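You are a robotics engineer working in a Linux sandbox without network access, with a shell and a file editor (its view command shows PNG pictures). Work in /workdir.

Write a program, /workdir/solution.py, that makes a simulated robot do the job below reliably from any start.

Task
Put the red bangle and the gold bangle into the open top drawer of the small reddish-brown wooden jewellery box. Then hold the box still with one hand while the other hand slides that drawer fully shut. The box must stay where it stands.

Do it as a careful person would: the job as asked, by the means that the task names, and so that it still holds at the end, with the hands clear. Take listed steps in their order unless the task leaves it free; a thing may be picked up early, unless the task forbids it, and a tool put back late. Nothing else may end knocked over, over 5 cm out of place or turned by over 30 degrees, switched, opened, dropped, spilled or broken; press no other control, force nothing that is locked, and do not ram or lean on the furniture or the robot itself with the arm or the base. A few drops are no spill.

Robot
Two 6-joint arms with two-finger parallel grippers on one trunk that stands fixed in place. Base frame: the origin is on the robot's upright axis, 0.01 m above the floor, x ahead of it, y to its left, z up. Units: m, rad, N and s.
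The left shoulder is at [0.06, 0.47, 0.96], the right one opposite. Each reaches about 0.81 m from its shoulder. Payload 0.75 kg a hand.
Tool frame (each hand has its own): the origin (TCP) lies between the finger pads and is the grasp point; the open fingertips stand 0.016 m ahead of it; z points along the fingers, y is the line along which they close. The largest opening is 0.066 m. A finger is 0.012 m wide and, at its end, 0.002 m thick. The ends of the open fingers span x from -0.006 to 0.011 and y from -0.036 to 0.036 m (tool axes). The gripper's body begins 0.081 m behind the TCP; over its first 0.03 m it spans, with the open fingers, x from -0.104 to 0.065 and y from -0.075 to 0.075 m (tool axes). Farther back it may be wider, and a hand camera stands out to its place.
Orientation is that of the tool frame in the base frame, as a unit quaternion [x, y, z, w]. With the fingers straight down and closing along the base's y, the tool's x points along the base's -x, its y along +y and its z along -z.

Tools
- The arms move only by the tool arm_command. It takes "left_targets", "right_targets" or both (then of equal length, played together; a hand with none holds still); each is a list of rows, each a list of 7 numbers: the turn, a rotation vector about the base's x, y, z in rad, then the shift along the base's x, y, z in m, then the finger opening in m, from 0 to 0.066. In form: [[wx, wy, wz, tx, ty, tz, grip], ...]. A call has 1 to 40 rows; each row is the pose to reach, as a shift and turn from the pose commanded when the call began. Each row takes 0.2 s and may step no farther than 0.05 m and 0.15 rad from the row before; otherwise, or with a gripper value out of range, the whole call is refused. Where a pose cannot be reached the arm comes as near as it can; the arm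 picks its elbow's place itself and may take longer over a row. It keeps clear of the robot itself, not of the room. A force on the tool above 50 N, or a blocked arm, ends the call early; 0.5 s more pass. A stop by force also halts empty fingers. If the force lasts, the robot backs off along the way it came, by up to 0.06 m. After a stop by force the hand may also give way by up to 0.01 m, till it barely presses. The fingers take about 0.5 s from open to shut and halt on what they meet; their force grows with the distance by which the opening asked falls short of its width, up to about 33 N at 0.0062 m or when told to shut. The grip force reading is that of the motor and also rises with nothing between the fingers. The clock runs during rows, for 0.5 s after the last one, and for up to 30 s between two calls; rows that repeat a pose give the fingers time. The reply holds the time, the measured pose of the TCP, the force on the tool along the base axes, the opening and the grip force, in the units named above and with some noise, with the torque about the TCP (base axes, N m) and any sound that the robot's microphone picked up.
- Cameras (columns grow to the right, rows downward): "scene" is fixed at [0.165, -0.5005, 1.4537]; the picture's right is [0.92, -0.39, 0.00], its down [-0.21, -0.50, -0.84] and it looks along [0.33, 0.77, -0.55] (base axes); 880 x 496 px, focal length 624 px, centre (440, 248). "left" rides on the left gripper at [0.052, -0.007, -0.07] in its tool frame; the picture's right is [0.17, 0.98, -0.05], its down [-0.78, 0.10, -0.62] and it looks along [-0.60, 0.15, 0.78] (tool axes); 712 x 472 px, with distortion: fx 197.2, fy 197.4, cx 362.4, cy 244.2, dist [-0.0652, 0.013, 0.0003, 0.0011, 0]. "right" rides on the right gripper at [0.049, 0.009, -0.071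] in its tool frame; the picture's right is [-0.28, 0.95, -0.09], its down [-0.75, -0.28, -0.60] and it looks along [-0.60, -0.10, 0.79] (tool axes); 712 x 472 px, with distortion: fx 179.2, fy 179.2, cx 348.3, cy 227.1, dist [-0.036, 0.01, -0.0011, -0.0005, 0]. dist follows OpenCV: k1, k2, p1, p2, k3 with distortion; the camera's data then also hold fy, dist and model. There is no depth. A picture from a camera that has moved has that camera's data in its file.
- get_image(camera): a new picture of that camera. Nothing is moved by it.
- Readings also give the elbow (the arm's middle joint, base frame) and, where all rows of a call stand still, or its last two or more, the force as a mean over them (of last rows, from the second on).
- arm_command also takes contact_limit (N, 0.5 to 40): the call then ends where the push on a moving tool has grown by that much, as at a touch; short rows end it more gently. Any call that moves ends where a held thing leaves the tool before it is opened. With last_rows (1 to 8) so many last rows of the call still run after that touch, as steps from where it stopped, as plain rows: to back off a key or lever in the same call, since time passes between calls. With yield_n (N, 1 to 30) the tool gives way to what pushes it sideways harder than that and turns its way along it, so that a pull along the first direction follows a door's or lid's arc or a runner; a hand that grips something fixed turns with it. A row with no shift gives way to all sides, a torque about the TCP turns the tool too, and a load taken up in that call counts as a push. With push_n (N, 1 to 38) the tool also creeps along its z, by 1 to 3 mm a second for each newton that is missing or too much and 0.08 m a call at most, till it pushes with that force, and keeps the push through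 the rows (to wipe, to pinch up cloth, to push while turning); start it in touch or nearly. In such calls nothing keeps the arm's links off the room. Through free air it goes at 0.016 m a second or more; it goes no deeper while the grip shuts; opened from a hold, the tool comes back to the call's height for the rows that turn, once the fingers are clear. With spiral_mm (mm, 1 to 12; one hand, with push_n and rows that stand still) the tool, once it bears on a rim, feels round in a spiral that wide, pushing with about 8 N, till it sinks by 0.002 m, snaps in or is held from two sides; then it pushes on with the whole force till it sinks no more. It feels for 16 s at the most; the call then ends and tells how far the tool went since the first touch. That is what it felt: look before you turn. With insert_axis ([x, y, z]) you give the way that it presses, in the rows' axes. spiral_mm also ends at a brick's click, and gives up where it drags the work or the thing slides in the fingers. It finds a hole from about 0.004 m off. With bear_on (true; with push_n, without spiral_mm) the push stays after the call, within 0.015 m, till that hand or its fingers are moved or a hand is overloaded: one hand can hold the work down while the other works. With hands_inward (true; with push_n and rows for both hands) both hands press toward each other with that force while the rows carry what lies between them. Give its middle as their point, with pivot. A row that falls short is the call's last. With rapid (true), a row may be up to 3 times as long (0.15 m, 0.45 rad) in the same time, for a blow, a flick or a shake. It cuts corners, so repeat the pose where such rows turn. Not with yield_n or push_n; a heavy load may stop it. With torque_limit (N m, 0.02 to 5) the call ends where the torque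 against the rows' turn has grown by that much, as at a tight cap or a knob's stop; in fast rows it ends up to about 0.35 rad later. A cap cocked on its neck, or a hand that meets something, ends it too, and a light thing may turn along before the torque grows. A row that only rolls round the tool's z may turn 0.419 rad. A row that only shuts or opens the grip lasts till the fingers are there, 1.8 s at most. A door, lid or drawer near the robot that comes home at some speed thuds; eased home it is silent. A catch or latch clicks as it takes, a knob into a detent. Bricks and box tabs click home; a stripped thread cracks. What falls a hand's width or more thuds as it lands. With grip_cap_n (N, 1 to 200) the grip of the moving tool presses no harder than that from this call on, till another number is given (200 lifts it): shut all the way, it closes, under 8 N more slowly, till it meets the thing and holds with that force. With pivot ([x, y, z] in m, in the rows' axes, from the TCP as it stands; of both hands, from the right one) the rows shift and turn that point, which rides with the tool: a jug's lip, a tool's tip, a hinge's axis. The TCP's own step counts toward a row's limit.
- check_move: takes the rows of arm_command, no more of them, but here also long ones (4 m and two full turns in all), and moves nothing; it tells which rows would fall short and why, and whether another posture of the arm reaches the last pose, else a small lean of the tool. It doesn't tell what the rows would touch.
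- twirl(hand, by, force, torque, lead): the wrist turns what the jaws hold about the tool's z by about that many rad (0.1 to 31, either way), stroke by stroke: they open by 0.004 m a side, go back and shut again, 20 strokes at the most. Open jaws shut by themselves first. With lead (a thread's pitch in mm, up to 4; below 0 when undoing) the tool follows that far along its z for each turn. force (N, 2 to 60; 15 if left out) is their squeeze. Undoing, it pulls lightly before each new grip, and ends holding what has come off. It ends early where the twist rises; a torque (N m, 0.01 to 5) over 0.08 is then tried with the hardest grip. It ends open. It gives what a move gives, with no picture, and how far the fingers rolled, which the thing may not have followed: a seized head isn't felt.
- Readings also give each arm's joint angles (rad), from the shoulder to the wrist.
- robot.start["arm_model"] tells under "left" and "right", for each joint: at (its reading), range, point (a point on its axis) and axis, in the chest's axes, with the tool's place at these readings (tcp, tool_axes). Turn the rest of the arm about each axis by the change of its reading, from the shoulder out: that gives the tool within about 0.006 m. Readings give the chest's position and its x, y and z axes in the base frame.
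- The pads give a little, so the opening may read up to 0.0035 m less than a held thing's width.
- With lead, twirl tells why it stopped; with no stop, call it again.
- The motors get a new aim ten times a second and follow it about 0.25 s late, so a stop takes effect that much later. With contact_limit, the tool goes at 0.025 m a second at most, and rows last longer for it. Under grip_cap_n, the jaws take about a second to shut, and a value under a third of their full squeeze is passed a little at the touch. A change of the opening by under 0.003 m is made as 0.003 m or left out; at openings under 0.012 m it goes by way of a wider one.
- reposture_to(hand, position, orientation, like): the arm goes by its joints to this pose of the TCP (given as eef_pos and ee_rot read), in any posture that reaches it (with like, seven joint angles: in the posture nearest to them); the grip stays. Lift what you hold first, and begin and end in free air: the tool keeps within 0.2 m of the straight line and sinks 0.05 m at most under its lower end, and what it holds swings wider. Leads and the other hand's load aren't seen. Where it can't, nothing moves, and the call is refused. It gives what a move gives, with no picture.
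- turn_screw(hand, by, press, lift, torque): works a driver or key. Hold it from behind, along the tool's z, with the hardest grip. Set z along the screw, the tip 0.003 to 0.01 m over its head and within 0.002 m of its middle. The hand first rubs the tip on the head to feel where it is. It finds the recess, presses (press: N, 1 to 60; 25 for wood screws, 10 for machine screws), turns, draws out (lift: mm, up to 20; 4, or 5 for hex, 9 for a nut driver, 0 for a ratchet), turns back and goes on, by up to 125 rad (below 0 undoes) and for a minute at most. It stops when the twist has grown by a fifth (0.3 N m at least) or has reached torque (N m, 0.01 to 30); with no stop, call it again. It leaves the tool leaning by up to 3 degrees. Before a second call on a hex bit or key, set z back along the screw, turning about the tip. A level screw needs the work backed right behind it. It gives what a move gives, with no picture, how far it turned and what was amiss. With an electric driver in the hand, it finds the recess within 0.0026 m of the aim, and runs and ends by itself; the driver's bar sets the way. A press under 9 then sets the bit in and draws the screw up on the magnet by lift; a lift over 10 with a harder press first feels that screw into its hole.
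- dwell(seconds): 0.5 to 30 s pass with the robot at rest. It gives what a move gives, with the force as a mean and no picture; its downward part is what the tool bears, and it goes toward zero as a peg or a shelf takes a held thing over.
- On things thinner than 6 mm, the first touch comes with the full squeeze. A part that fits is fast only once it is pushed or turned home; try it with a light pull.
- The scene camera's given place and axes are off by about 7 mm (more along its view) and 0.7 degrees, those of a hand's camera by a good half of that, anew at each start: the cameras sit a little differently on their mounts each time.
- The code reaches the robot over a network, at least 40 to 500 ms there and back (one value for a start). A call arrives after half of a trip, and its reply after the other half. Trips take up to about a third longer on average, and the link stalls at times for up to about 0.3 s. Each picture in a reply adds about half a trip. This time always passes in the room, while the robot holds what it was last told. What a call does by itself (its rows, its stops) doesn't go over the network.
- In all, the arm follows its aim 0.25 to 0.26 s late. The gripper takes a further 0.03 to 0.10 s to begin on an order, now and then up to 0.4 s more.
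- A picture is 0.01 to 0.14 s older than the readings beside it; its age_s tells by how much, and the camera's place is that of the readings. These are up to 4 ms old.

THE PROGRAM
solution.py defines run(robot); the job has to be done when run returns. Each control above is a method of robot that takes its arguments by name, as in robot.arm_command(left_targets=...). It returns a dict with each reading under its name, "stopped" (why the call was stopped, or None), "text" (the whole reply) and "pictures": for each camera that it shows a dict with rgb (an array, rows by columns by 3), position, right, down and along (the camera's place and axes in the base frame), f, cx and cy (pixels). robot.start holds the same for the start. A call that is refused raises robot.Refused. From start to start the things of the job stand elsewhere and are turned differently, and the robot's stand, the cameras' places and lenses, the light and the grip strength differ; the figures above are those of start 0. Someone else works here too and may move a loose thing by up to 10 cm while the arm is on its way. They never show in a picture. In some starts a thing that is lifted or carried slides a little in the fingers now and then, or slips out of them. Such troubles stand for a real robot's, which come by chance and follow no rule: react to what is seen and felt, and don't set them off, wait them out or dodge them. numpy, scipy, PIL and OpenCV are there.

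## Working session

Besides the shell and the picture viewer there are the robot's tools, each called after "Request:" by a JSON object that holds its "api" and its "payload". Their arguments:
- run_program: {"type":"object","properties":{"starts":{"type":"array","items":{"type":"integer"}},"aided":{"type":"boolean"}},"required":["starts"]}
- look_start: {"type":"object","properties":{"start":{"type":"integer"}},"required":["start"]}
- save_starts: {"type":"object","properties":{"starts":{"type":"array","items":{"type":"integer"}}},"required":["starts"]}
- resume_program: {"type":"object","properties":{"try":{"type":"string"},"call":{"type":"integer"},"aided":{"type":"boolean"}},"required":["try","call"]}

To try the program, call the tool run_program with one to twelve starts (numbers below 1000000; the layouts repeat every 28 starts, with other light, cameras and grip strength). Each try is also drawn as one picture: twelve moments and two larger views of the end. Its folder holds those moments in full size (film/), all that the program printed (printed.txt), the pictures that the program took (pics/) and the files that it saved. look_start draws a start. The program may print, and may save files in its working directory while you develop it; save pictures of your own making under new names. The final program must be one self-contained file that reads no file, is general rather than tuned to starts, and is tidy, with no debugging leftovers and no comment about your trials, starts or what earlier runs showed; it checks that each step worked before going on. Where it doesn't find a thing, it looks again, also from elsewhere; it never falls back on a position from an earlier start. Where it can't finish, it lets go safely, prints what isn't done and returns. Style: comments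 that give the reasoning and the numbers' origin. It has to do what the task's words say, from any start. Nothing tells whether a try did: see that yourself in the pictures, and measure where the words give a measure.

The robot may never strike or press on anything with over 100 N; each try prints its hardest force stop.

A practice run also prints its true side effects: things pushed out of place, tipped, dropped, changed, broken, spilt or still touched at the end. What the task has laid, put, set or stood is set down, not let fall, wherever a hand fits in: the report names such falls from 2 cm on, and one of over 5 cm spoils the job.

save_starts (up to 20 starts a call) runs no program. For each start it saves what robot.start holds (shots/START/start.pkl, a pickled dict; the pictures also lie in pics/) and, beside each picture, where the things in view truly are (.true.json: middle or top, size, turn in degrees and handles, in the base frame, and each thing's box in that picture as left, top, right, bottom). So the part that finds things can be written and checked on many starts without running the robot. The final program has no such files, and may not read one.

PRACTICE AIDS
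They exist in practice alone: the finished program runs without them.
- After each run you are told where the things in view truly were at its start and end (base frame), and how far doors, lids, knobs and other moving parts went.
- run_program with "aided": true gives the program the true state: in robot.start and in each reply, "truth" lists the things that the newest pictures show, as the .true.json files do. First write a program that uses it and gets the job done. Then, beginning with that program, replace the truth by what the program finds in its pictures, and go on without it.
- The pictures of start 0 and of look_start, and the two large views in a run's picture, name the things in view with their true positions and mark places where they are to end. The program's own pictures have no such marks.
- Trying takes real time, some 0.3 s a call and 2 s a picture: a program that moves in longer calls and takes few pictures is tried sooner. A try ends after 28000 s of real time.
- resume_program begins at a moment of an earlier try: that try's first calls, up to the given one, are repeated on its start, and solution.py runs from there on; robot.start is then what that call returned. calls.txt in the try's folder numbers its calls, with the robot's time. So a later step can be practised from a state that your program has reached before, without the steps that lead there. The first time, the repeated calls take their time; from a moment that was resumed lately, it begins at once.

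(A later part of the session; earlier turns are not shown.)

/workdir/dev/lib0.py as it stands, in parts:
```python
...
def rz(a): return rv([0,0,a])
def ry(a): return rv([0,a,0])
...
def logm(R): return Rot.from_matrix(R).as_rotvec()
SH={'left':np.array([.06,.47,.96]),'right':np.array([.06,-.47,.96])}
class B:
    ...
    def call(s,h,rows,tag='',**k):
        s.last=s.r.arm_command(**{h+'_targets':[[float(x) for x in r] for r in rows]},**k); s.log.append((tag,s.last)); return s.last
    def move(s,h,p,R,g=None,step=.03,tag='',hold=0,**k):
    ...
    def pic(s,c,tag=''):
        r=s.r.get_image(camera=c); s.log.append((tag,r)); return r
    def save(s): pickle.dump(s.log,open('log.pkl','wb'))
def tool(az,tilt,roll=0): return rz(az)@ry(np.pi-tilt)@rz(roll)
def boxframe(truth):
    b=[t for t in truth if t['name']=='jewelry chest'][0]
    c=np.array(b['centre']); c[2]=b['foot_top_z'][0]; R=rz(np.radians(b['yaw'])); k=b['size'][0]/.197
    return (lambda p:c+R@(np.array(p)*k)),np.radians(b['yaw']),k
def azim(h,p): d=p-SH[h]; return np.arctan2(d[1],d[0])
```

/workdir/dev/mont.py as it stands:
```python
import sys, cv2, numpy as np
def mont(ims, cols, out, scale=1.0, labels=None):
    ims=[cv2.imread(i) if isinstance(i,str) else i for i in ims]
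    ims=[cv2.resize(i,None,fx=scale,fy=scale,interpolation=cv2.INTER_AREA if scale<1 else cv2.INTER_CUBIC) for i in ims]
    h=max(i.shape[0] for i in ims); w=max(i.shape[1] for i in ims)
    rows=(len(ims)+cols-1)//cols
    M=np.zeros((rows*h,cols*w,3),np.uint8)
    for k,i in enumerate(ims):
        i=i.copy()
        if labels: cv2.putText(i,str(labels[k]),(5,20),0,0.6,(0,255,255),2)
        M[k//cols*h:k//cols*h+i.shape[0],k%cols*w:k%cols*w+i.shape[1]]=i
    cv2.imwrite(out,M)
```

```bash
cd /workdir/runs/004_start10; ls . pics | head -60 | tr '\n' ' '; cut -c1-330 printed.txt | head -75; head -5 calls.txt
```

```text
.: calls.txt film film.png log.pkl pics printed.txt solution.py  pics: 000_left.json 000_left.png 000_right.json 000_right.png 000_scene.json 000_scene.png 004_scene.json 004_scene.png 008_left.json 008_left.png 011_left.json 011_left.png 015_left.json 015_left.png 019_left.json 019_left.png 023_left.json 023_left.png 026_left.json 026_left.png 030_left.json 030_left.png 033_left.json 033_left.png 037_left.json 037_left.png 042_left.json 042_left.png 044_left.json 044_left.png 047_left.json 047_left.png 049_left.json 049_left.png 053_right.json 053_right.png 056_right.json 056_right.png 060_right.json 060_right.png 064_right.json 064_right.png 068_right.json 068_right.png 071_right.json 071_right.png 075_right.json 075_right.png 078_right.json 078_right.png <class 'list'> [{'name': 'bangle', 'centre': [0.351, 0.156, 0.777], 'size': [0.067, 0.067, 0.008], 'yaw': -33.0, 'tilt': 0, 'foot_top_z': [0.773, 0.781]}, {'name': 'jewels drawer4', 'top': [0.461, -0.076, 0.92], 'size': [0.158, 0.12], 'yaw': -43.0}, {'name': 'bangle', 'centre': [0.622, -0.2, 0.777], 'size': [0.067
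home left t 3.3 err mm [ 2.9 -0.1  2.4] deg [-0.8  0.8 -0. ] F [4.0, 0.0, -2.2] open 0.066 0.2 stop None []
home right t 6.5 err mm [ 2.3 -0.8 -0.9] deg [ 0.7  1.1 -0.1] F [6.3, 1.7, 1.4] open 0.066 0.0 stop None []
time: 6.5
left_eef_pos: [0.3027, 0.4704, 1.1625]
left_ee_rot: [-0.003, 1.0, -0.009, -0.007]
left_wrist_force: [4.3, -1.7, -2.1]
left_torque: [0.13, -0.2, 0.04]
left_opening: 0.066
left_finger_force: 0.0
left_joint angles: [-0.016, -0.319, 0.0, 1.555, 0.017, 1.92, -0.007]
left_elbow: [0.0221, 0.469, 1.2638]
right_eef_pos: [0.3023, -0.4708, 1.1591]
right_ee_rot: [0.001, 1.0, 0.006, -0.01]
right_wrist_force: [6.3, 1.7, 1.4]
right_torque: [-0.12, -0.04, -0.09]
right_opening: 0.066
right_finger_force: 0.0
right_joint angles: [-0.012, -0.321, 0.0, 1.569, 0.012, 1.913, -0.009]
right_elbow: [0.0219, -0.4699, 1.2631]
right joints allow a turn about the tool's z of: [2.967, -2.967]
chest position: [0.0, -0.0, 0.9601]
chest axes: [[1.0, 0.0, 0.0], [0.0, 1.0, 0.0], [0.0, 0.0, 1.0]]
['stopped', 'text', 'time', 'left_eef_pos', 'left_ee_rot', 'left_wrist_force', 'left_torque', 'left_opening', 'left_finger_force', 'left_joint angles', 'left_elbow', 'right_eef_pos', 'right_ee_rot', 'right_wrist_force', 'right_torque', 'right_opening', 'right_finger_force', 'right_joint angles', 'right_elbow', "right joints allo
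taken ['stopped', 'text', 'taken', 'truth', 'pictures']
go left t 11.3 err mm [-2.9  5.6 -4.3] deg [ 0.5 -0.   0.3] F [-9.4, 17.3, -5.3] open 0.066 0.0 stop None []
fix left t 12.3 err mm [-0.5 -1.8  0.6] deg [-0.6 -0.6 -0.2] F [-10.0, 18.6, -7.8] open 0.066 0.0 stop None []
go left t 14.1 err mm [-3.8 -0.5 -1. ] deg [ 0.1  0.2 -0.6] F [-15.3, 22.9, -8.1] open 0.066 0.0 stop None []
fix left t 15.0 err mm [ 0.1 -2.   0.2] deg [0.1 0.1 0.1] F [-17.5, 25.3, -9.6] open 0.066 0.1 stop None []
go left t 18.6 err mm [ 2.1  0.4 -1.3] deg [-0.1  1.1 -0.2] F [-13.9, 19.1, -5.8] open 0.066 0.0 stop None []
fix left t 19.7 err mm [ 3.   0.1 -6.8] deg [ 0.3  0.7 -0.6] F [0.1, 1.7, -2.1] open 0.066 0.1 stop None []
go left t 25.1 err mm [-1.4  0.9  8.7] deg [2.7 0.7 0.4] F [-17.0, 26.7, -11.2] open 0.066 0.0 stop None []
fix left t 26.0 err mm [ -0.8  -4.  -24.8] deg [1.6 1.6 0. ] F [19.8, -29.6, 6.8] open 0.066 0.1 stop None []
go left t 29.4 err mm [-1.2  3.1 23.7] deg [-1.9  2.3 -1.1] F [-18.8, 26.7, -9.8] open 0.066 0.1 stop None []
fix left t 30.4 err mm [2.5 1.1 4.8] deg [ 0.  -0.3 -0.6] F [4.4, -5.2, 6.2] open 0.066 0.1 stop None []
go left t 32.3 err mm [ 0.4 -0.7 -3.9] deg [0.1 0.1 0.4] F [-7.5, 12.2, -3.1] open 0.066 0.0 stop None []
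fix left t 33.3 err mm [-0.6 -0.1 -0.1] deg [ 0.2 -0.1  0. ] F [-5.5, 7.5, 0.3] open 0.066 0.1 stop None []
go left t 36.0 err mm [  1.7  -2.5 -11. ] deg [ 1.3  0.7 -0. ] F [6.8, -18.0, 3.5] open 0.066 0.0 stop None []
fix left t 36.9 err mm [-1.2 -0.1  0.6] deg [ 0.2  0.  -0.1] F [7.6, -18.3, 3.5] open 0.066 0.1 stop None []
go left t 39.1 err mm [-2.   1.8 19.8] deg [-2.2 -0.7 -0.1] F [-0.1, -2.4, 6.1] open 0.066 0.1 stop None []
fix left t 40.1 err mm [-1.6  4.6 -4.7] deg [ 0.4  0.1 -0.2] F [-6.6, 13.5, -0.9] open 0.066 0.0 stop None []
go left t 42.2 err mm [  1.1  -2.9 -21.7] deg [2.  0.7 0.1] F [0.1, -0.7, -8.6] open 0.066 0.1 stop None []
fix left t 43.2 err mm [-0.4 -1.5 -0.2] deg [-0.   0.2  0.1] F [-1.2, -0.9, -7.7] open 0.066 0.0 stop None []
{'stopped': None, 'text': 'left hand would fall short: row 1 (row 1: the arm is stretched; short by 0.363 m and 0.0 rad; no clear posture reaches the last pose from here)', 'left hand would fall short': 'row 1 (row 1: the arm is stretched; short by 0.363 m and 0.0 rad; no clear posture reaches the last pose from here)', 'truth':
home left t 48.1 err mm [ 1.4 -2.9 23.6] deg [-0.1 -2.7 -0.5] F [-8.6, -0.2, -12.5] open 0.066 0.0 stop None []
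grip left t 49.6 err mm [0.9 1.3 2.6] deg [ 0.1 -0.2  0.2] F [1.8, -2.2, 5.8] open 0.04 0.1 stop None []
grip left t 51.6 err mm [ 0.4  1.1 -0.5] deg [0.1 0.3 0.2] F [3.9, -0.6, 8.5] open 0.02 0.1 stop None []
grip left t 53.6 err mm [ 0.2  1.  -1. ] deg [0.1 0.5 0.1] F [4.4, 0.2, 8.2] open 0.008 0.0 stop None []
grip left t 55.5 err mm [ 1.  -0.2 -1.2] deg [ 0.1  0.2 -0.2] F [6.1, 1.0, 6.4] open 0.0 25.5 stop None []
go right t 59.1 err mm [-6.1 -4.5  0.2] deg [ 0.1 -0.2 -0.2] F [-11.2, -8.6, -2.9] open 0.066 0.1 stop None []
fix right t 60.2 err mm [1.6 1.8 1.3] deg [ 0.4 -0.6 -0.1] F [-13.8, -9.1, -7.3] open 0.066 0.0 stop None []
go right t 62.0 err mm [-1.4 -1.2 -0.6] deg [-0.3  0.3  0.3] F [-11.8, -9.8, -2.7] open 0.066 0.0 stop None []
fix right t 62.9 err mm [-0.2  0.5 -0.5] deg [-0.2  0.1  0.4] F [-11.8, -10.2, -2.2] open 0.066 0.1 stop None []
go right t 66.3 err mm [1.8 0.9 0. ] deg [-1.2 -0.4 -1. ] F [-8.0, -8.1, -1.0] open 0.066 0.1 stop None []
fix right t 67.3 err mm [ 0.   2.7 -0.9] deg [-0.3  0.3 -0.1] F [4.9, 5.9, 4.8] open 0.066 0.1 stop None []
go right t 72.6 err mm [-0.8 -2.   0.6] deg [-0.8  2.1  0.3] F [-6.7, -5.8, -0.7] open 0.066 0.1 stop None []
fix right t 73.6 err mm [ 2.2  0.4 -3.6] deg [-0.4  0.3  0.4] F [7.0, 4.7, 6.1] open 0.066 0.0 stop None []
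go right t 77.0 err mm [-2.1  0.2  5.9] deg [-1.4 -0.7 -0.2] F [-11.3, -8.0, -0.7] open 0.066 0.1 stop None []
fix right t 78.1 err mm [0.2 0.5 3.8] deg [ 0.3 -0.  -0.6] F [0.4, 1.7, 6.3] open 0.066 0.1 stop None []
go right t 79.6 err mm [ -0.8   0.3 -17. ] deg [-0.7  1.2 -0.1] F [-6.5, -5.3, -5.8] open 0.066 0.0 stop None []
fix right t 80.6 err mm [ 1.3  1.4 -5.3] deg [-0.7  0.7 -0. ] F [-2.6, -2.5, -8.3] open 0.066 0.0 stop None []
go right t 83.2 err mm [1.5 1.8 1.4] deg [-0.  -0.2  0.3] F [16.5, 6.0, 1.6] open 0.066 0.0 stop None []
fix right t 84.2 err mm [ 1.2 -1.4  0.5] deg [ 0.  -0.2  0.1] F [14.3, 5.8, 0.3] open 0.066 0.0 stop None []
go right t 86.3 err mm [-3.3 -2.3 21.4] deg [ 0.7 -1.7 -0.2] F [2.8, -1.9, 7.1] open 0.066 0.1 stop None []
fix right t 87.3 err mm [-4.4 -2.3 -5.2] deg [-0.2  0.5 -0.3] F [-12.7, -5.2, 2.1] open 0.066 0.1 stop None []
go right t 89.5 err mm [  5.8   2.7 -23.2] deg [-0.9  2.   0.2] F [0.7, 1.2, -9.0] open 0.066 0.1 stop None []
fix right t 90.4 err mm [2.8 2.4 4.9] deg [ 0.4 -0.6  0.3] F [12.7, 4.9, -0.9] open 0.066 0.0 stop None []
{'stopped': None, 'text': 'right hand would fall short: row 1 (row 1: the arm is stretched; short by 0.454 m and 0.0 rad; no clear posture reaches the last pose from here)', 'right hand would fall short': 'row 1 (row 1: the arm is stretched; short by 0.454 m and 0.0 rad; no clear posture reaches the last pose from here)', 'truth
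home right t 94.3 err mm [ 3.8 -1.8 14.9] deg [ 0.  -0.6 -0.1] F [3.2, 1.5, -7.6] open 0.066 0.2 stop None []
grip right t 95.8 err mm [-3.3 -2.   4.9] deg [-0.1 -0.5 -0.1] F [12.1, -1.5, 10.5] open 0.04 0.1 stop None []
grip right t 97.8 err mm [-2.4  0.   2.2] deg [-0.1 -0.6 -0.1] F [6.4, -0.8, 9.0] open 0.02 0.0 stop None []
grip right t 99.8 err mm [-1.7  0.3  1.9] deg [ 0.  -0.7 -0.1] F [2.5, 0.0, 8.1] open 0.008 0.2 stop None []
grip right t 101.8 err mm [-0.1  0.5  0.2] deg [ 0.1 -0.2  0.3] F [-2.9, -0.3, -0.4] open 0.0 25.8 stop None []
1 3.3 s arm_command
2 6.5 s arm_command
3 6.8 s get_image
4 11.3 s arm_command
5 12.3 s arm_command
```

```bash
cd /workdir; cat > dev/kin0.py <<'E'
from lib0 import *
UP=np.hypot(.3,.05955); OFF=np.arctan2(.05955,.3); FO=.3; HA=.1998
SG={'left':np.array([-1,1,1,-1,1,-1]),'right':np.ones(6)}
def fk(h,q):
    R1=rz(q[0]); e=SH[h]+R1@ry(q[1]+OFF)@[0,0,UP]; R3=R1@ry(q[1]+q[2]); w=e+R3[:,2]*FO
    R4=R3@rz(q[3]); R=R4@ry(q[4])@rz(q[5]); p=w+R[:,2]*HA
    ax=[np.array([0,0,1.]),R1[:,1],R1[:,1],R3[:,2],R4[:,1],R[:,2]]; pt=[SH[h],SH[h],e,w,w,w]
    J=np.array([np.r_[np.cross(a,p-o),a] for a,o in zip(ax,pt)]).T
    return p,R,J
def ik(h,p,R,q):
    q=q.copy()
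    for i in range(30):
        p1,R1,J=fk(h,q); q+=np.clip(np.linalg.solve(J.T@J+1e-7*np.eye(6),J.T@np.r_[p-p1,logm(R@R1.T)]),-.1,.1)
    return q
def qof(r,h): return np.array(r[h+'_joint angles'])[[0,1,3,4,5,6]]*SG[h]
def pose(r,h): return np.array(r[h+'_eef_pos']),Rot.from_quat(r[h+'_ee_rot']).as_matrix()
E
cat > dev/an0.py <<'E'
from kin0 import *
np.set_printoptions(linewidth=200,suppress=True,precision=1)
log=pickle.load(open('runs/004_start10/log.pkl','rb'))
W,yaw,k=boxframe(log[0][1]['truth'])
L=[r for t,r in log if 'time' in r]
seq=[(h,SH[h]+[.24,0,.2],tool(0,0)) for h in ('left','right')]
for h,sx in (('left',-1),('right',1)):
    for loc,tilt,roll in (([.1*sx,-.16,.28],.6,0),([.03*sx,-.12,.25],.6,0),([.03*sx,-.12,.25],.6,1.2),([.03*sx,-.12,.25],.6,-1.2),([.03*sx,-.12,.21],.5,0),([.03*sx,-.12,.25],.5,0),([.2*sx,-.2,.25],.5,0),([.2*sx,-.2,.12],.5,0),([.2*sx,-.2,.25],.5,0)):
        p=W(loc); seq+=[(h,p,tool(azim(h,p),tilt,roll))]*2
    seq+=[(h,SH[h]+[.24,0,.2],tool(0,0))]*5
cmd={h:pose(L[0],h) for h in SH}
for i,(h,p,R) in enumerate(seq):
    p0,R0=pose(L[i],h); cmd[h]=(cmd[h][0]+p-p0,R@R0.T@cmd[h][1])
    r=L[i+1]; q=ik(h,*pose(r,h),qof(r,h)); qc=ik(h,*cmd[h],q); J=fk(h,q)[2]
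    tau=J.T@np.r_[r[h+'_wrist_force'],r[h+'_torque']]
    print(h[0],'cmd-meas',(cmd[h][0]-pose(r,h)[0])*1e3,'dq mrad',(qc-q)*1e3,'tau*10',-tau*10,'el %.2f'%q[2])
E
python dev/an0.py; python - <<'E'
import sys; sys.path.insert(0,'/workdir/dev')
from mont import *
d='/workdir/runs/004_start10/pics/'
mont([d+n+'.png' for n in ('008_left','011_left','023_left','033_left','053_right','068_right','078_right','049_left')],2,'/workdir/dev/m1.png',1)
E
```

```text
l cmd-meas [-2.9  0.1 -2.4] dq mrad [-11.  -20.6  25.9  14.7 -19.5  -6. ] tau*10 [ -0.8 -10.8   0.5  -0.5  10.7   0.8] el 1.56
r cmd-meas [-2.2  0.9  0.9] dq mrad [ 15.1 -18.6  12.5 -14.6 -14.1   8.3] tau*10 [-3.3 -8.7 10.9 -1.9 12.9 -0.9] el 1.57
l cmd-meas [ 0.2 -6.   1.8] dq mrad [-10.2   7.8 -10.4  20.7 -18.1 -12.3] tau*10 [ -1.2 -17.7 -57.5  -0.8 -42.8  -0. ] el 1.13
l cmd-meas [ 0.7 -4.1  1.2] dq mrad [ -7.1  12.7 -22.1  17.5   3.4 -13.2] tau*10 [ -1.4 -23.2 -61.1  -1.1 -40.2  -0.2] el 1.09
l cmd-meas [ 4.5 -3.7  2.2] dq mrad [ -3.8  27.2 -53.1  23.3  15.8 -18.8] tau*10 [ -0.3 -32.2 -64.7   0.2 -51.6   0.3] el 0.73
l cmd-meas [ 4.4 -1.7  2. ] dq mrad [ -1.8  13.6 -26.7  21.6   0.6 -14.2] tau*10 [  2.7 -39.2 -72.1   1.7 -57.9   0.1] el 0.68
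l cmd-meas [ 2.3 -2.2  3.2] dq mrad [ -2.8 -14.5  27.5  13.6 -44.7  -5.4] tau*10 [  3.9 -20.  -49.    1.2 -42.6   0.8] el 0.68
l cmd-meas [-0.7 -2.3 10. ] dq mrad [-11.6 -30.7  38.4  32.1 -50.1 -26.2] tau*10 [ -6.7 -10.8  -8.1  -1.   -2.4   0.4] el 0.70
l cmd-meas [ 0.7 -3.2  1.3] dq mrad [ -0.1  35.7 -72.   -6.1  36.2  -2.7] tau*10 [ -5.9 -46.6 -72.   -2.2 -62.5  -0.3] el 0.54
l cmd-meas [ 1.5  0.7 26.1] dq mrad [  3.1 -21.8 -33.6  -2.1  17.1   2.5] tau*10 [-0.  27.7 73.4 -0.7 64.7 -0.1] el 0.70
l cmd-meas [ 2.7 -2.4  2.3] dq mrad [ -5.   21.6 -46.3  21.6  15.7  -4.5] tau*10 [  3.4 -44.9 -73.4   0.4 -63.5   0.4] el 0.57
l cmd-meas [ 0.2 -3.6 -2.5] dq mrad [-10.4  13.3 -14.5  26.5  -4.3 -22.6] tau*10 [-3.8 35.2 30.2 -0.4 14.5 -0.2] el 0.62
l cmd-meas [-0.2 -2.9  1.4] dq mrad [ -9.3  45.4 -92.2  21.6  39.6  -7.7] tau*10 [ -3.6  -7.9 -18.4  -0.3 -24.4  -0. ] el 0.30
l cmd-meas [ 0.4 -2.9  1.4] dq mrad [  -7.1   62.9 -119.9   16.7   56.5   -5.5] tau*10 [  1.8  11.2  -1.8  -0.  -12.7   0.2] el 0.27
l cmd-meas [-1.3 -0.4 12.4] dq mrad [-10.7 -25.2   5.3  25.9 -14.4 -22.2] tau*10 [ 1.2  4.5 53.1  0.2 34.  -0.4] el 1.47
l cmd-meas [-0.1 -0.3 11.8] dq mrad [ -8.1 -24.4   7.1  24.9 -19.8 -20.7] tau*10 [-2.8  2.5 53.7 -0.1 35.5  0.4] el 1.48
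l cmd-meas [ 1.9 -2.1 -8. ] dq mrad [ -6.7  21.1  -3.3  44.4 -15.3 -43.1] tau*10 [ 5.4 29.  25.9 -0.2  6.7 -1. ] el 1.76
l cmd-meas [ 3.4 -6.8 -3.3] dq mrad [ -7.5  25.2 -26.3  46.3  -3.5 -49.4] tau*10 [  6.2 -11.8 -49.4   2.4 -23.8   0.9] el 1.76
l cmd-meas [ 2.3 -3.9 18.4] dq mrad [ -6.3 -17.4 -23.6  25.5  -0.3 -22.6] tau*10 [  0.9 -42.1 -28.6   1.4  -3.6   0.4] el 1.49
l cmd-meas [ 2.7 -2.4 18.5] dq mrad [ -5.2 -19.3 -20.7  27.3  -1.9 -18.9] tau*10 [  7.6 -37.3 -26.5   1.3  -3.8  -0.6] el 1.48
l cmd-meas [ 1.3  0.5 -5.1] dq mrad [-15.9   1.2  17.3  23.4 -12.3 -14. ] tau*10 [  1.3  -7.2 -38.6   2.  -14.6  -0.5] el 1.49
l cmd-meas [ 0.4 -0.8 -7.7] dq mrad [-19.2  -0.5  27.6  20.2 -16.9 -15.1] tau*10 [ 5.1 10.6 18.6  4.1  3.9  0.2] el 1.57
l cmd-meas [ 0.  -1.9 -7.2] dq mrad [-22.1  -4.8  29.4  18.  -20.5 -14.8] tau*10 [ 1.2  9.2 24.6  1.1  4.2  0.3] el 1.58
l cmd-meas [-0.2 -2.9 -6.2] dq mrad [-24.8  -9.4  29.7  16.  -24.2 -16.1] tau*10 [-0.5  8.2 25.1 -1.5  6.   0.1] el 1.58
l cmd-meas [-1.2 -2.7 -5. ] dq mrad [-22.5 -13.8  29.2  14.1 -23.3 -18.4] tau*10 [-2.2  0.5 21.7 -1.4  9.3 -0.2] el 1.58
r cmd-meas [3.8 6.  0.8] dq mrad [ 14.6  13.1 -13.8 -30.4 -15.6  25.5] tau*10 [  5.8  -5.8 -43.7   1.1 -30.8  -0.4] el 1.54
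r cmd-meas [ 2.3  4.3 -0.5] dq mrad [ 12.   12.3 -13.4 -25.8  -3.   18.9] tau*10 [  0.4 -18.2 -57.8  -1.  -31.5  -0.6] el 1.50
r cmd-meas [3.7 5.5 0.1] dq mrad [ 10.7  15.7 -18.6 -28.2  -8.9  25. ] tau*10 [ -2.4  -9.8 -48.2   0.5 -33.3   0.7] el 1.46
r cmd-meas [3.9 5.  0.6] dq mrad [ 11.   13.5 -15.9 -33.2 -12.3  35.7] tau*10 [ -0.7  -6.7 -46.4   0.  -32.9   0.1] el 1.46
r cmd-meas [2.1 4.2 0.5] dq mrad [  1.4  15.9 -26.4   7.   13.2  -3.6] tau*10 [  4.5   2.4 -27.2  -0.1 -19.4  -0.5] el 1.44
r cmd-meas [2.1 1.5 1.4] dq mrad [ -3.7   5.7 -11.5  12.1   1.4 -11.7] tau*10 [-6.  16.7 30.8 -0.8 13.2  0.2] el 1.44
r cmd-meas [2.8 3.5 0.8] dq mrad [  9.3   0.    7.7 -27.9 -36.3  21.3] tau*10 [ -0.2   1.3 -21.9  -0.3 -16.4  -0.3] el 1.43
r cmd-meas [0.6 3.2 4.4] dq mrad [ 13.2 -12.   17.5 -37.4 -42.5  39. ] tau*10 [ 5.5 24.  38.3  0.7 16.4 -0.2] el 1.45
r cmd-meas [ 2.7  3.  -1.6] dq mrad [  8.7  14.1 -15.1 -28.3   0.1  37.4] tau*10 [ -8.2   0.8 -34.4  -1.5 -24.3   0.8] el 1.43
r cmd-meas [ 2.5  2.5 -5.4] dq mrad [  7.3  16.6  -7.3 -25.3  -7.9  23.8] tau*10 [-5.1 29.5 23.5 -0.5  4.1  0.2] el 1.44
r cmd-meas [ 3.3  2.2 11.6] dq mrad [  7.3  -4.  -25.4 -27.2   6.7  18.9] tau*10 [ -1.6 -24.2 -37.3  -0.8 -16.8  -0.2] el 1.36
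r cmd-meas [ 2.   0.9 16.8] dq mrad [  6.7 -21.2 -11.3 -26.1  -7.2  17.3] tau*10 [  1.1 -39.2 -35.8  -0.9 -10.   -0.7] el 1.33
r cmd-meas [ 0.6 -0.9 15.4] dq mrad [  6.7 -25.4  -3.8 -28.4  -7.   25.6] tau*10 [ 1.8 -5.4 41.9  0.5 30.1 -0. ] el 1.49
r cmd-meas [-0.6  0.5 14.9] dq mrad [ 10.8 -25.4  -3.5 -30.8  -3.8  32.5] tau*10 [-2.3 -6.5 36.5  0.5 29.2  1. ] el 1.50
r cmd-meas [ 2.7  2.8 -6.5] dq mrad [ 12.9  20.5  -7.1 -49.7 -12.5  55.5] tau*10 [14.3 32.7 27.7  2.   6.2 -0.6] el 1.77
r cmd-meas [ 7.1  5.  -1.3] dq mrad [ 12.3  23.  -28.9 -41.5  -2.5  44. ] tau*10 [  1.1  -3.6 -42.8   1.6 -26.7   1.1] el 1.77
r cmd-meas [ 1.3  2.3 21.9] dq mrad [ 10.9 -30.6 -14.4 -25.   -2.4  25.9] tau*10 [ -4.1 -43.3 -28.1  -0.7  -2.1  -0. ] el 1.49
r cmd-meas [-1.4 -0.1 16.9] dq mrad [ 10.6 -29.9  -3.1 -31.2  -1.8  31.9] tau*10 [ 0.1 -9.9 29.4  0.7 27.   0.3] el 1.48
r cmd-meas [-5.2  1.7  2. ] dq mrad [ 24.1 -29.6  18.4 -21.6 -13.7  18.6] tau*10 [ -3.4 -21.4 -14.5  -3.8  10.2  -0.3] el 1.51
r cmd-meas [-1.9  3.7 -2.9] dq mrad [ 31.4 -19.9  26.9 -19.1 -23.7  25.5] tau*10 [ 2.6 -4.8 36.8  1.8 19.6  0.7] el 1.57
r cmd-meas [ 0.5  3.7 -5.1] dq mrad [ 29.1  -8.2  24.9 -16.8 -23.3  22.3] tau*10 [ 1.7  3.7 27.3  1.9  8.3  0.2] el 1.58
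r cmd-meas [ 2.2  3.4 -7. ] dq mrad [ 27.3   2.7  22.3 -16.4 -19.8  18.5] tau*10 [ 0.3  9.7 21.   1.   0.6 -0.3] el 1.58
r cmd-meas [ 2.3  2.9 -7.2] dq mrad [ 26.5   5.5  20.6 -18.2 -16.9  23. ] tau*10 [ 0.1  3.5 -5.4  0.2 -7.1  0.6] el 1.58
```

View /workdir/dev/m1.png

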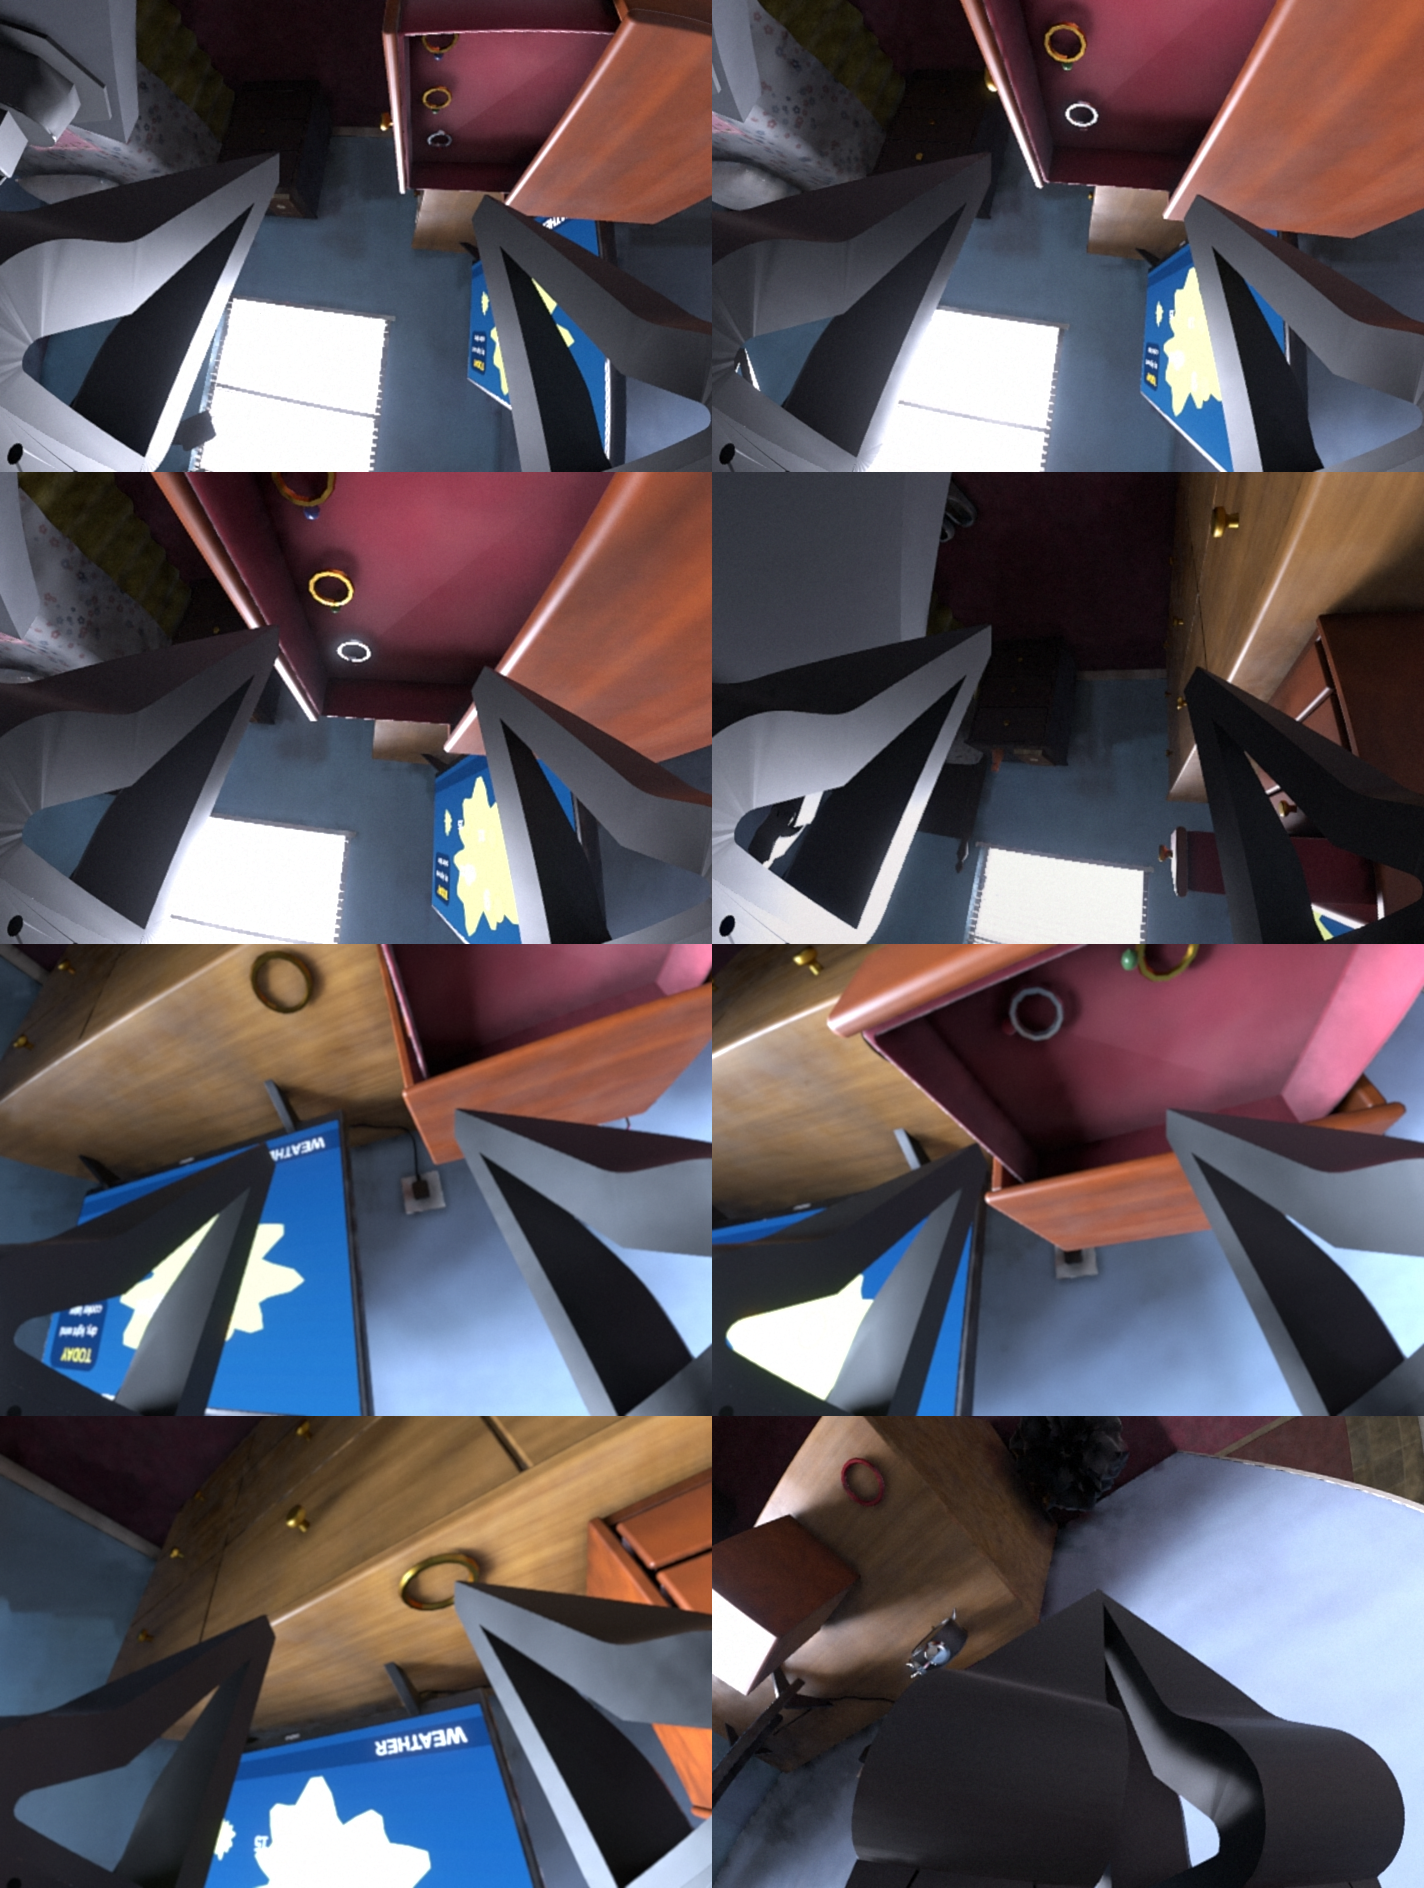

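```bash
cd /workdir; (cat dev/lib0.py; grep -v "^from lib0" dev/kin0.py) > solution.py; cat >> solution.py <<'E'
def run(robot):
    np.set_printoptions(linewidth=200,suppress=True,precision=1)
    b=B(robot); tr=robot.start['truth']
    W,yaw,k=boxframe(tr)
    b.move('left',SH['left']+[.24,0,.2],tool(0,0),tag='home')
    h='right'
    p=W([.22,-.15,.25]); R=tool(azim(h,p),.4)
    b.move(h,p,R,g=.03)
    r=robot.reposture_to(hand=h,position=p.tolist(),orientation=Rot.from_matrix(R).as_quat().tolist(),like=b.last[h+'_joint angles']); b.last=r
    cmd=[p,R]; data=[]
    def rep(tag,pr=True):
        r=b.last; q=ik(h,*pose(r,h),qof(r,h)); qc=ik(h,*cmd,q)
        data.append((tag,qc,q,cmd[0],pose(r,h)[0],r[h+'_wrist_force']))
        if pr: print(tag,'t',r['time'],'z %.1f'%((pose(r,h)[0][2]-W([0,0,0])[2])*1e3),'c-m',(cmd[0]-pose(r,h)[0])*1e3,'dq',(qc-q)*1e3,'F',r[h+'_wrist_force'],r['stopped'] or '')
    def go(p,R,tag,n=1,pr=True,**kw):
        d=p-cmd[0]; w=logm(R@cmd[1].T)
        b.call(h,[list(w*i/n)+list(d*i/n)+[b.grip[h]] for i in range(1,n+1)],tag,**kw); cmd[:]=p,R; rep(tag,pr)
    rep('repost'); b.last=robot.dwell(seconds=3); rep('dwell')
    q0=ik(h,p,R,qof(r,h)); print(q0*1000)
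    for j in range(6):
        for a in (1,2,3,4,5,4,3,2,1,0,-1,-2,-3,-2,-1,0,1,2,0):
            q=q0.copy(); q[j]+=a*.015; go(*fk(h,q)[:2],'j%d'%j,pr=False)
    go(p-[0,0,.1],R,'down',5)
    for i in range(3): b.last=robot.dwell(seconds=1); rep('dwell')
    go(p,R,'up',5)
    for i in range(3): b.last=robot.dwell(seconds=1); rep('dwell')
    g=W([.27,-.07,.06]); R=tool(azim(h,g),.3)
    go(g+[0,0,.15],R,'over',6); go(g,R,'down',6)
    for i in range(1,20):
        go(g-[0,0,.005*i],R,'step')
        if i in (5,10,12,15,19): b.pic(h)
    for i in range(18,4,-1): go(g-[0,0,.005*i],R,'back')
    go(g,R,'up',2)
    go(g-[0,0,.1],R,'contact',10,contact_limit=4); print(b.last['text'][:400])
    go(cmd[0]+[0,0,.002],R,'push',10,push_n=10,bear_on=True,insert_axis=[0,0,-1]); print(b.last['text'][:400]); print(b.last['text'][-300:])
    b.last=robot.dwell(seconds=1); rep('dwell')
    go(cmd[0]+[0,0,.1],R,'up',4)
    pickle.dump(data,open('data.pkl','wb'))
    b.save()
E
```

```text
(no output)
```

Request:
{"api": "run_program", "payload": {"starts": [3,15], "aided": true}}

```text
start 3: the program ran to its end; ended at 165 s after 171 calls; force stops 0; side effects: none; picture: runs/005_start3/film.png
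truly, at the start (base frame, m): bangle middle [0.365, 0.13, 0.754], turned 144.0 degrees; jewels drawer4 top [0.519, -0.024, 0.895], turned -45.0 degrees; bangle middle [0.529, -0.086, 0.754], turned 133.0 degrees; jewelry chest middle [0.588, 0.044, 0.845], turned -45.0 degrees; jewelry chest top drawer middle [0.507, -0.036, 0.902], slid to 0.0945 (shut 0.0, open 0.097); finger ring middle [0.451, -0.014, 0.898], turned -45.0 degrees; finger ring middle [0.484, -0.046, 0.898], turned -46.0 degrees; finger ring middle [0.521, -0.076, 0.898], turned -42.0 degrees; jewelry chest third drawer middle [0.574, 0.03, 0.86], slid to 0.0 (shut 0.0, open 0.097); alarm clock middle [0.557, 0.248, 0.822], turned -99.0 degrees; jewelry chest second drawer middle [0.574, 0.03, 0.818], slid to 0.0 (shut 0.0, open 0.097); jewelry chest bottom drawer middle [0.574, 0.03, 0.776], slid to 0.0 (shut 0.0, open 0.097)
truly, at the end (base frame, m): bangle middle [0.365, 0.13, 0.754], turned 144.0 degrees; jewels drawer4 top [0.519, -0.024, 0.895], turned -45.0 degrees; bangle middle [0.529, -0.086, 0.754], turned 133.0 degrees; jewelry chest middle [0.588, 0.044, 0.845], turned -45.0 degrees; jewelry chest top drawer middle [0.507, -0.036, 0.902], slid to 0.0945 (shut 0.0, open 0.097); finger ring middle [0.521, -0.076, 0.898], turned -42.0 degrees; finger ring middle [0.484, -0.046, 0.898], turned -46.0 degrees; jewelry chest second drawer middle [0.574, 0.03, 0.818], slid to 0.0 (shut 0.0, open 0.097); jewelry chest third drawer middle [0.574, 0.03, 0.86], slid to 0.0 (shut 0.0, open 0.097); jewelry chest bottom drawer middle [0.574, 0.03, 0.776], slid to 0.0 (shut 0.0, open 0.097); bureau top centre drawer middle [0.748, -0.179, 0.588], slid to 0.0 (shut 0.0, open 0.312); finger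 ring middle [0.451, -0.014, 0.898], turned -45.0 degrees; bangle middle [0.55, 0.06, 0.773], turned -43.0 degrees; television cord middle [0.837, 0.023, 0.784]; television middle [0.984, -0.28, 0.977], turned -46.0 degrees; television plug middle [0.828, 0.158, 0.892], turned -46.0 degrees
truly, parts that move: jewelry chest top drawer slides from 0 (shut) to 97 (open) mm: 94.5 at the start, 94.5 to 94.5 on the way, 94.5 at the end; jewelry chest third drawer slides from 0 (shut) to 97 (open) mm: 0 at the start, 0 to 0 on the way, 0 at the end; jewelry chest second drawer slides from 0 (shut) to 97 (open) mm: 0 at the start, 0 to 0 on the way, 0 at the end; jewelry chest bottom drawer slides from 0 (shut) to 97 (open) mm: 0 at the start, 0 to 0 on the way, 0 at the end; bureau top centre drawer slides from 0 (shut) to 312 (open) mm: 0 at the start, 0 to 0 on the way, 0 at the end; bureau top left drawer slides from 0 (shut) to 312 (open) mm: 0 at the start, 0 to 0 on the way, 0 at the end; bureau middle centre drawer slides from 0 (shut) to 312 (open) mm: 0 at the start, 0 to 0 on the way, 0 at the end
  730.1    7.2] F [22.9, 10.4, -3.7] 
back t 152.1 z 15.1 c-m [87.8 22.  -5.7] dq [ -21.  600. -800.    1.  800.    4.] F [24.7, 10.2, -6.9] 
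back t 153.0 z 15.4 c-m [90. 23. -1.] dq [ -21.4  761.6 -800.     2.8  800.     4.3] F [12.6, 4.5, -7.2] 
back t 153.8 z 16.0 c-m [91.4 23.6  3.4] dq [ -21.6  572.3 -789.6    3.4  600.     3.4] F [14.0, 6.5, -9.6] 
back t 154.7 z 18.4 c-m [92.7 23.8  6. ] dq [ -21.8  756.3 -800.     2.   800.     3.6] F [0.6, 0.4, -8.6] 
back t 155.5 z 23.2 c-m [92.1 23.6  6.2] dq [ -21.7  586.  -800.     1.9  688.4    3.7] F [0.1, 0.5, -9.0] 
back t 156.4 z 28.4 c-m [91.9 23.5  6. ] dq [ -21.7  600.  -800.     1.9  800.     3.7] F [0.5, 0.9, -8.3] 
up t 157.4 z 53.2 c-m [90.7 22.6  6.2] dq [ -22.   600.  -800.    30.6  600.   -75.4] F [1.1, 0.6, -8.9] 
contact t 158.5 z 53.2 c-m [ 90.8  23.3 -93.8] dq [ -19.8  800.  -800.    64.6  800.   103.4] F [-13.8, -6.3, 0.1] stopped in row 1 (right hand): the force on the tool changed by as much as was asked; the commanded pose now lies on the row's line, as far along as the tool got
time: 158.5
left_eef_pos: [0.3027, 0.4727, 1.1591]
left_ee_rot: [-0.002, 1.0, -0.006, -0.007]
left_wrist_force: [1.8, 0.8, 0.2]
left_torque: [0.1, 0.0, 0.04]
left_opening: 0.066
left_finger_force: 0.1
left_joint angles: [-0.021, -0.323, 0.0, 1.571, 0.012, 1.909, -0.014]
left_elbow: [0.0209, 0.4693, 1.263]
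right_eef_pos: [0.6372, -0.2173, 0.8032]
right_ee_rot: [-0.205, 0.966, 0.031, 0.156]
right_wr
push t 161.2 z 25.6 c-m [ 87.7  22.3 -64.2] dq [ -21.   800.  -800.     6.9  800.    42.9] F [4.4, 0.9, 4.5] 
time: 161.2
left_eef_pos: [0.3027, 0.4727, 1.1591]
left_ee_rot: [-0.002, 1.0, -0.006, -0.007]
left_wrist_force: [1.6, 1.8, 0.9]
left_torque: [0.1, -0.01, 0.05]
left_opening: 0.066
left_finger_force: 0.0
left_joint angles: [-0.021, -0.323, 0.0, 1.571, 0.012, 1.909, -0.014]
left_elbow: [0.0209, 0.4693, 1.263]
right_eef_pos: [0.6403, -0.2163, 0.7756]
right_ee_rot: [-0.205, 0.964, 0.032, 0.164]
right_
.03
right_finger_force: 0.0
right_joint angles: [0.414, 1.012, 0.0, 0.913, -0.003, 0.878, -0.003]
right_elbow: [0.322, -0.3549, 1.0681]
right joints allow a turn about the tool's z of: [2.967, -2.967]
chest position: [0.0001, 0.0, 0.96]
chest axes: [[1.0, 0.0, 0.0], [0.0, 1.0, 0.0], [0.0, 0.0, 1.0]]
dwell t 162.8 z 15.4 c-m [ 87.1  21.9 -54. ] dq [ -20.3  800.  -800.    -0.8  800.     5.4] F [0.0, 1.0, 10.0] 
up t 164.3 z 77.7 c-m [ 94.5  23.8 -16.3] dq [ -22.6  600.  -600.     0.6  600.     4.6] F [-0.1, -0.7, -8.7]

start 15: the program ran to its end; ended at 168 s after 171 calls; force stops 0; side effects: none; picture: runs/005_start15/film.png
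truly, at the start (base frame, m): bangle middle [0.429, 0.033, 0.772], turned 69.0 degrees; jewels drawer4 top [0.532, -0.039, 0.917], turned -49.0 degrees; bangle middle [0.593, -0.178, 0.772], turned -32.0 degrees; jewelry chest middle [0.608, 0.028, 0.865], turned -49.0 degrees; jewelry chest top drawer middle [0.519, -0.051, 0.923], slid to 0.0985 (shut 0.0, open 0.098); finger ring middle [0.464, -0.025, 0.919], turned -48.0 degrees; finger ring middle [0.496, -0.06, 0.919], turned -50.0 degrees; finger ring middle [0.532, -0.092, 0.919], turned -46.0 degrees; jewelry chest third drawer middle [0.593, 0.014, 0.881], slid to 0.0 (shut 0.0, open 0.098); jewelry chest second drawer middle [0.593, 0.014, 0.838], slid to 0.0 (shut 0.0, open 0.098)
truly, at the end (base frame, m): bangle middle [0.429, 0.033, 0.772], turned 69.0 degrees; jewels drawer4 top [0.532, -0.039, 0.917], turned -49.0 degrees; bangle middle [0.593, -0.178, 0.772], turned -32.0 degrees; jewelry chest middle [0.608, 0.028, 0.865], turned -49.0 degrees; jewelry chest top drawer middle [0.519, -0.051, 0.923], slid to 0.0985 (shut 0.0, open 0.098); finger ring middle [0.532, -0.092, 0.919], turned -46.0 degrees; finger ring middle [0.496, -0.06, 0.919], turned -50.0 degrees; jewelry chest second drawer middle [0.593, 0.014, 0.838], slid to 0.0 (shut 0.0, open 0.098); jewelry chest third drawer middle [0.593, 0.014, 0.881], slid to 0.0 (shut 0.0, open 0.098); jewelry chest bottom drawer middle [0.593, 0.014, 0.795], slid to 0.0 (shut 0.0, open 0.098); finger ring middle [0.464, -0.025, 0.919], turned -48.0 degrees; bureau top centre drawer middle [0.774, -0.251, 0.603], slid to 0.0 (shut 0.0, open 0.319); television cord middle [0.873, -0.049, 0.802]; television plug middle [0.868, 0.089, 0.913], turned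 -49.0 degrees; bureau top left drawer middle [0.506, 0.053, 0.603], slid to 0.0 (shut 0.0, open 0.319); television middle [1.01, -0.363, 1.0], turned -49.0 degrees
truly, parts that move: jewelry chest top drawer slides from 0 (shut) to 98 (open) mm: 98.5 at the start, 98.5 to 98.5 on the way, 98.5 at the end; jewelry chest third drawer slides from 0 (shut) to 98 (open) mm: 0 at the start, 0 to 0 on the way, 0 at the end; jewelry chest second drawer slides from 0 (shut) to 98 (open) mm: 0 at the start, 0 to 0 on the way, 0 at the end; jewelry chest bottom drawer slides from 0 (shut) to 98 (open) mm: 0 at the start, 0 to 0 on the way, 0 at the end; bureau top centre drawer slides from 0 (shut) to 319 (open) mm: 0 at the start, 0 to 0 on the way, 0 at the end; bureau top left drawer slides from 0 (shut) to 319 (open) mm: 0 at the start, 0 to 0 on the way, 0 at the end; bureau middle centre drawer slides from 0 (shut) to 319 (open) mm: 0 at the start, 0 to 0 on the way, 0 at the end
F [5.4, 4.2, -3.7] 
back t 155.6 z 18.6 c-m [92.8 16.9 -8. ] dq [ -25.6  530.1 -739.     0.3  600.     2. ] F [-0.8, 0.3, -4.4] 
back t 156.4 z 18.6 c-m [94.8 17.4 -3. ] dq [ -28.9  536.1 -800.     9.2  600.    -7.8] F [-6.8, -2.5, -7.2] 
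back t 157.3 z 19.9 c-m [95.2 17.7  0.7] dq [ -32.   535.3 -800.    18.1  600.   -45.3] F [-4.6, -2.0, -8.1] 
back t 158.1 z 24.2 c-m [95.3 17.5  1.4] dq [ -26.2  718.3 -800.     0.5  800.     2.9] F [-3.1, -1.1, -8.2] 
back t 159.0 z 30.2 c-m [95.3 17.5  0.4] dq [ -28.2  549.  -800.     6.4  600.    -4. ] F [-2.7, -1.2, -8.8] 
back t 159.9 z 35.3 c-m [95.2 17.6  0.3] dq [ -25.9  713.6 -800.    -0.1  800.     3.6] F [-2.4, -1.4, -8.9] 
up t 161.1 z 60.2 c-m [94.9 17.6  0.4] dq [ -25.9  600.  -692.9    0.7  600.     1.2] F [-2.9, -0.7, -9.2] 
contact t 162.3 z 61.0 c-m [  93.6   16.6 -100.4] dq [ -26.6  800.  -800.     0.4  800.     0.7] F [12.5, 5.0, 0.2] stopped in row 1 (right hand): the force on the tool changed by as much as was asked; the commanded pose now lies on the row's line, as far along as the tool got
time: 162.3
left_eef_pos: [0.3045, 0.475, 1.1615]
left_ee_rot: [-0.001, 1.0, -0.007, -0.009]
left_wrist_force: [-1.1, -0.1, -1.6]
left_torque: [0.09, -0.27, 0.09]
left_opening: 0.066
left_finger_force: 0.0
left_joint angles: [-0.031, -0.312, 0.0, 1.553, 0.016, 1.92, -0.026]
left_elbow: [0.024, 0.4692, 1.2639]
right_eef_pos: [0.64, -0.2408, 0.83]
right_ee_rot: [-0.185, 0.969, 0.031, 0.164]
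right_wr
push t 165.1 z 32.9 c-m [ 92.7  16.3 -70.3] dq [ -13.2  800.  -800.   -33.1  800.     6.3] F [1.2, 0.9, 5.1] 
time: 165.1
left_eef_pos: [0.3045, 0.475, 1.1615]
left_ee_rot: [-0.001, 1.0, -0.007, -0.009]
left_wrist_force: [-0.4, 0.0, -1.4]
left_torque: [0.05, -0.26, 0.07]
left_opening: 0.066
left_finger_force: 0.0
left_joint angles: [-0.031, -0.312, 0.0, 1.553, 0.016, 1.92, -0.026]
left_elbow: [0.024, 0.4692, 1.2639]
right_eef_pos: [0.6409, -0.2405, 0.8019]
right_ee_rot: [-0.184, 0.968, 0.032, 0.17]
right_
.0301
right_finger_force: 0.2
right_joint angles: [0.377, 0.923, 0.0, 1.0, 0.0, 0.871, -0.003]
right_elbow: [0.316, -0.3692, 1.0931]
right joints allow a turn about the tool's z of: [2.967, -2.967]
chest position: [0.0001, -0.0, 0.9602]
chest axes: [[1.0, 0.0, 0.0], [0.0, 1.0, 0.0], [0.0, 0.0, 1.0]]
dwell t 166.8 z 18.6 c-m [ 92.1  16.2 -56. ] dq [ -32.2  600.  -800.    19.1  600.   -75.4] F [7.4, 2.9, 7.3] 
up t 168.3 z 83.6 c-m [ 96.   18.1 -21. ] dq [ -17.1  600.  -600.    58.5  600.   191.6] F [-2.6, -0.5, -8.8]
```

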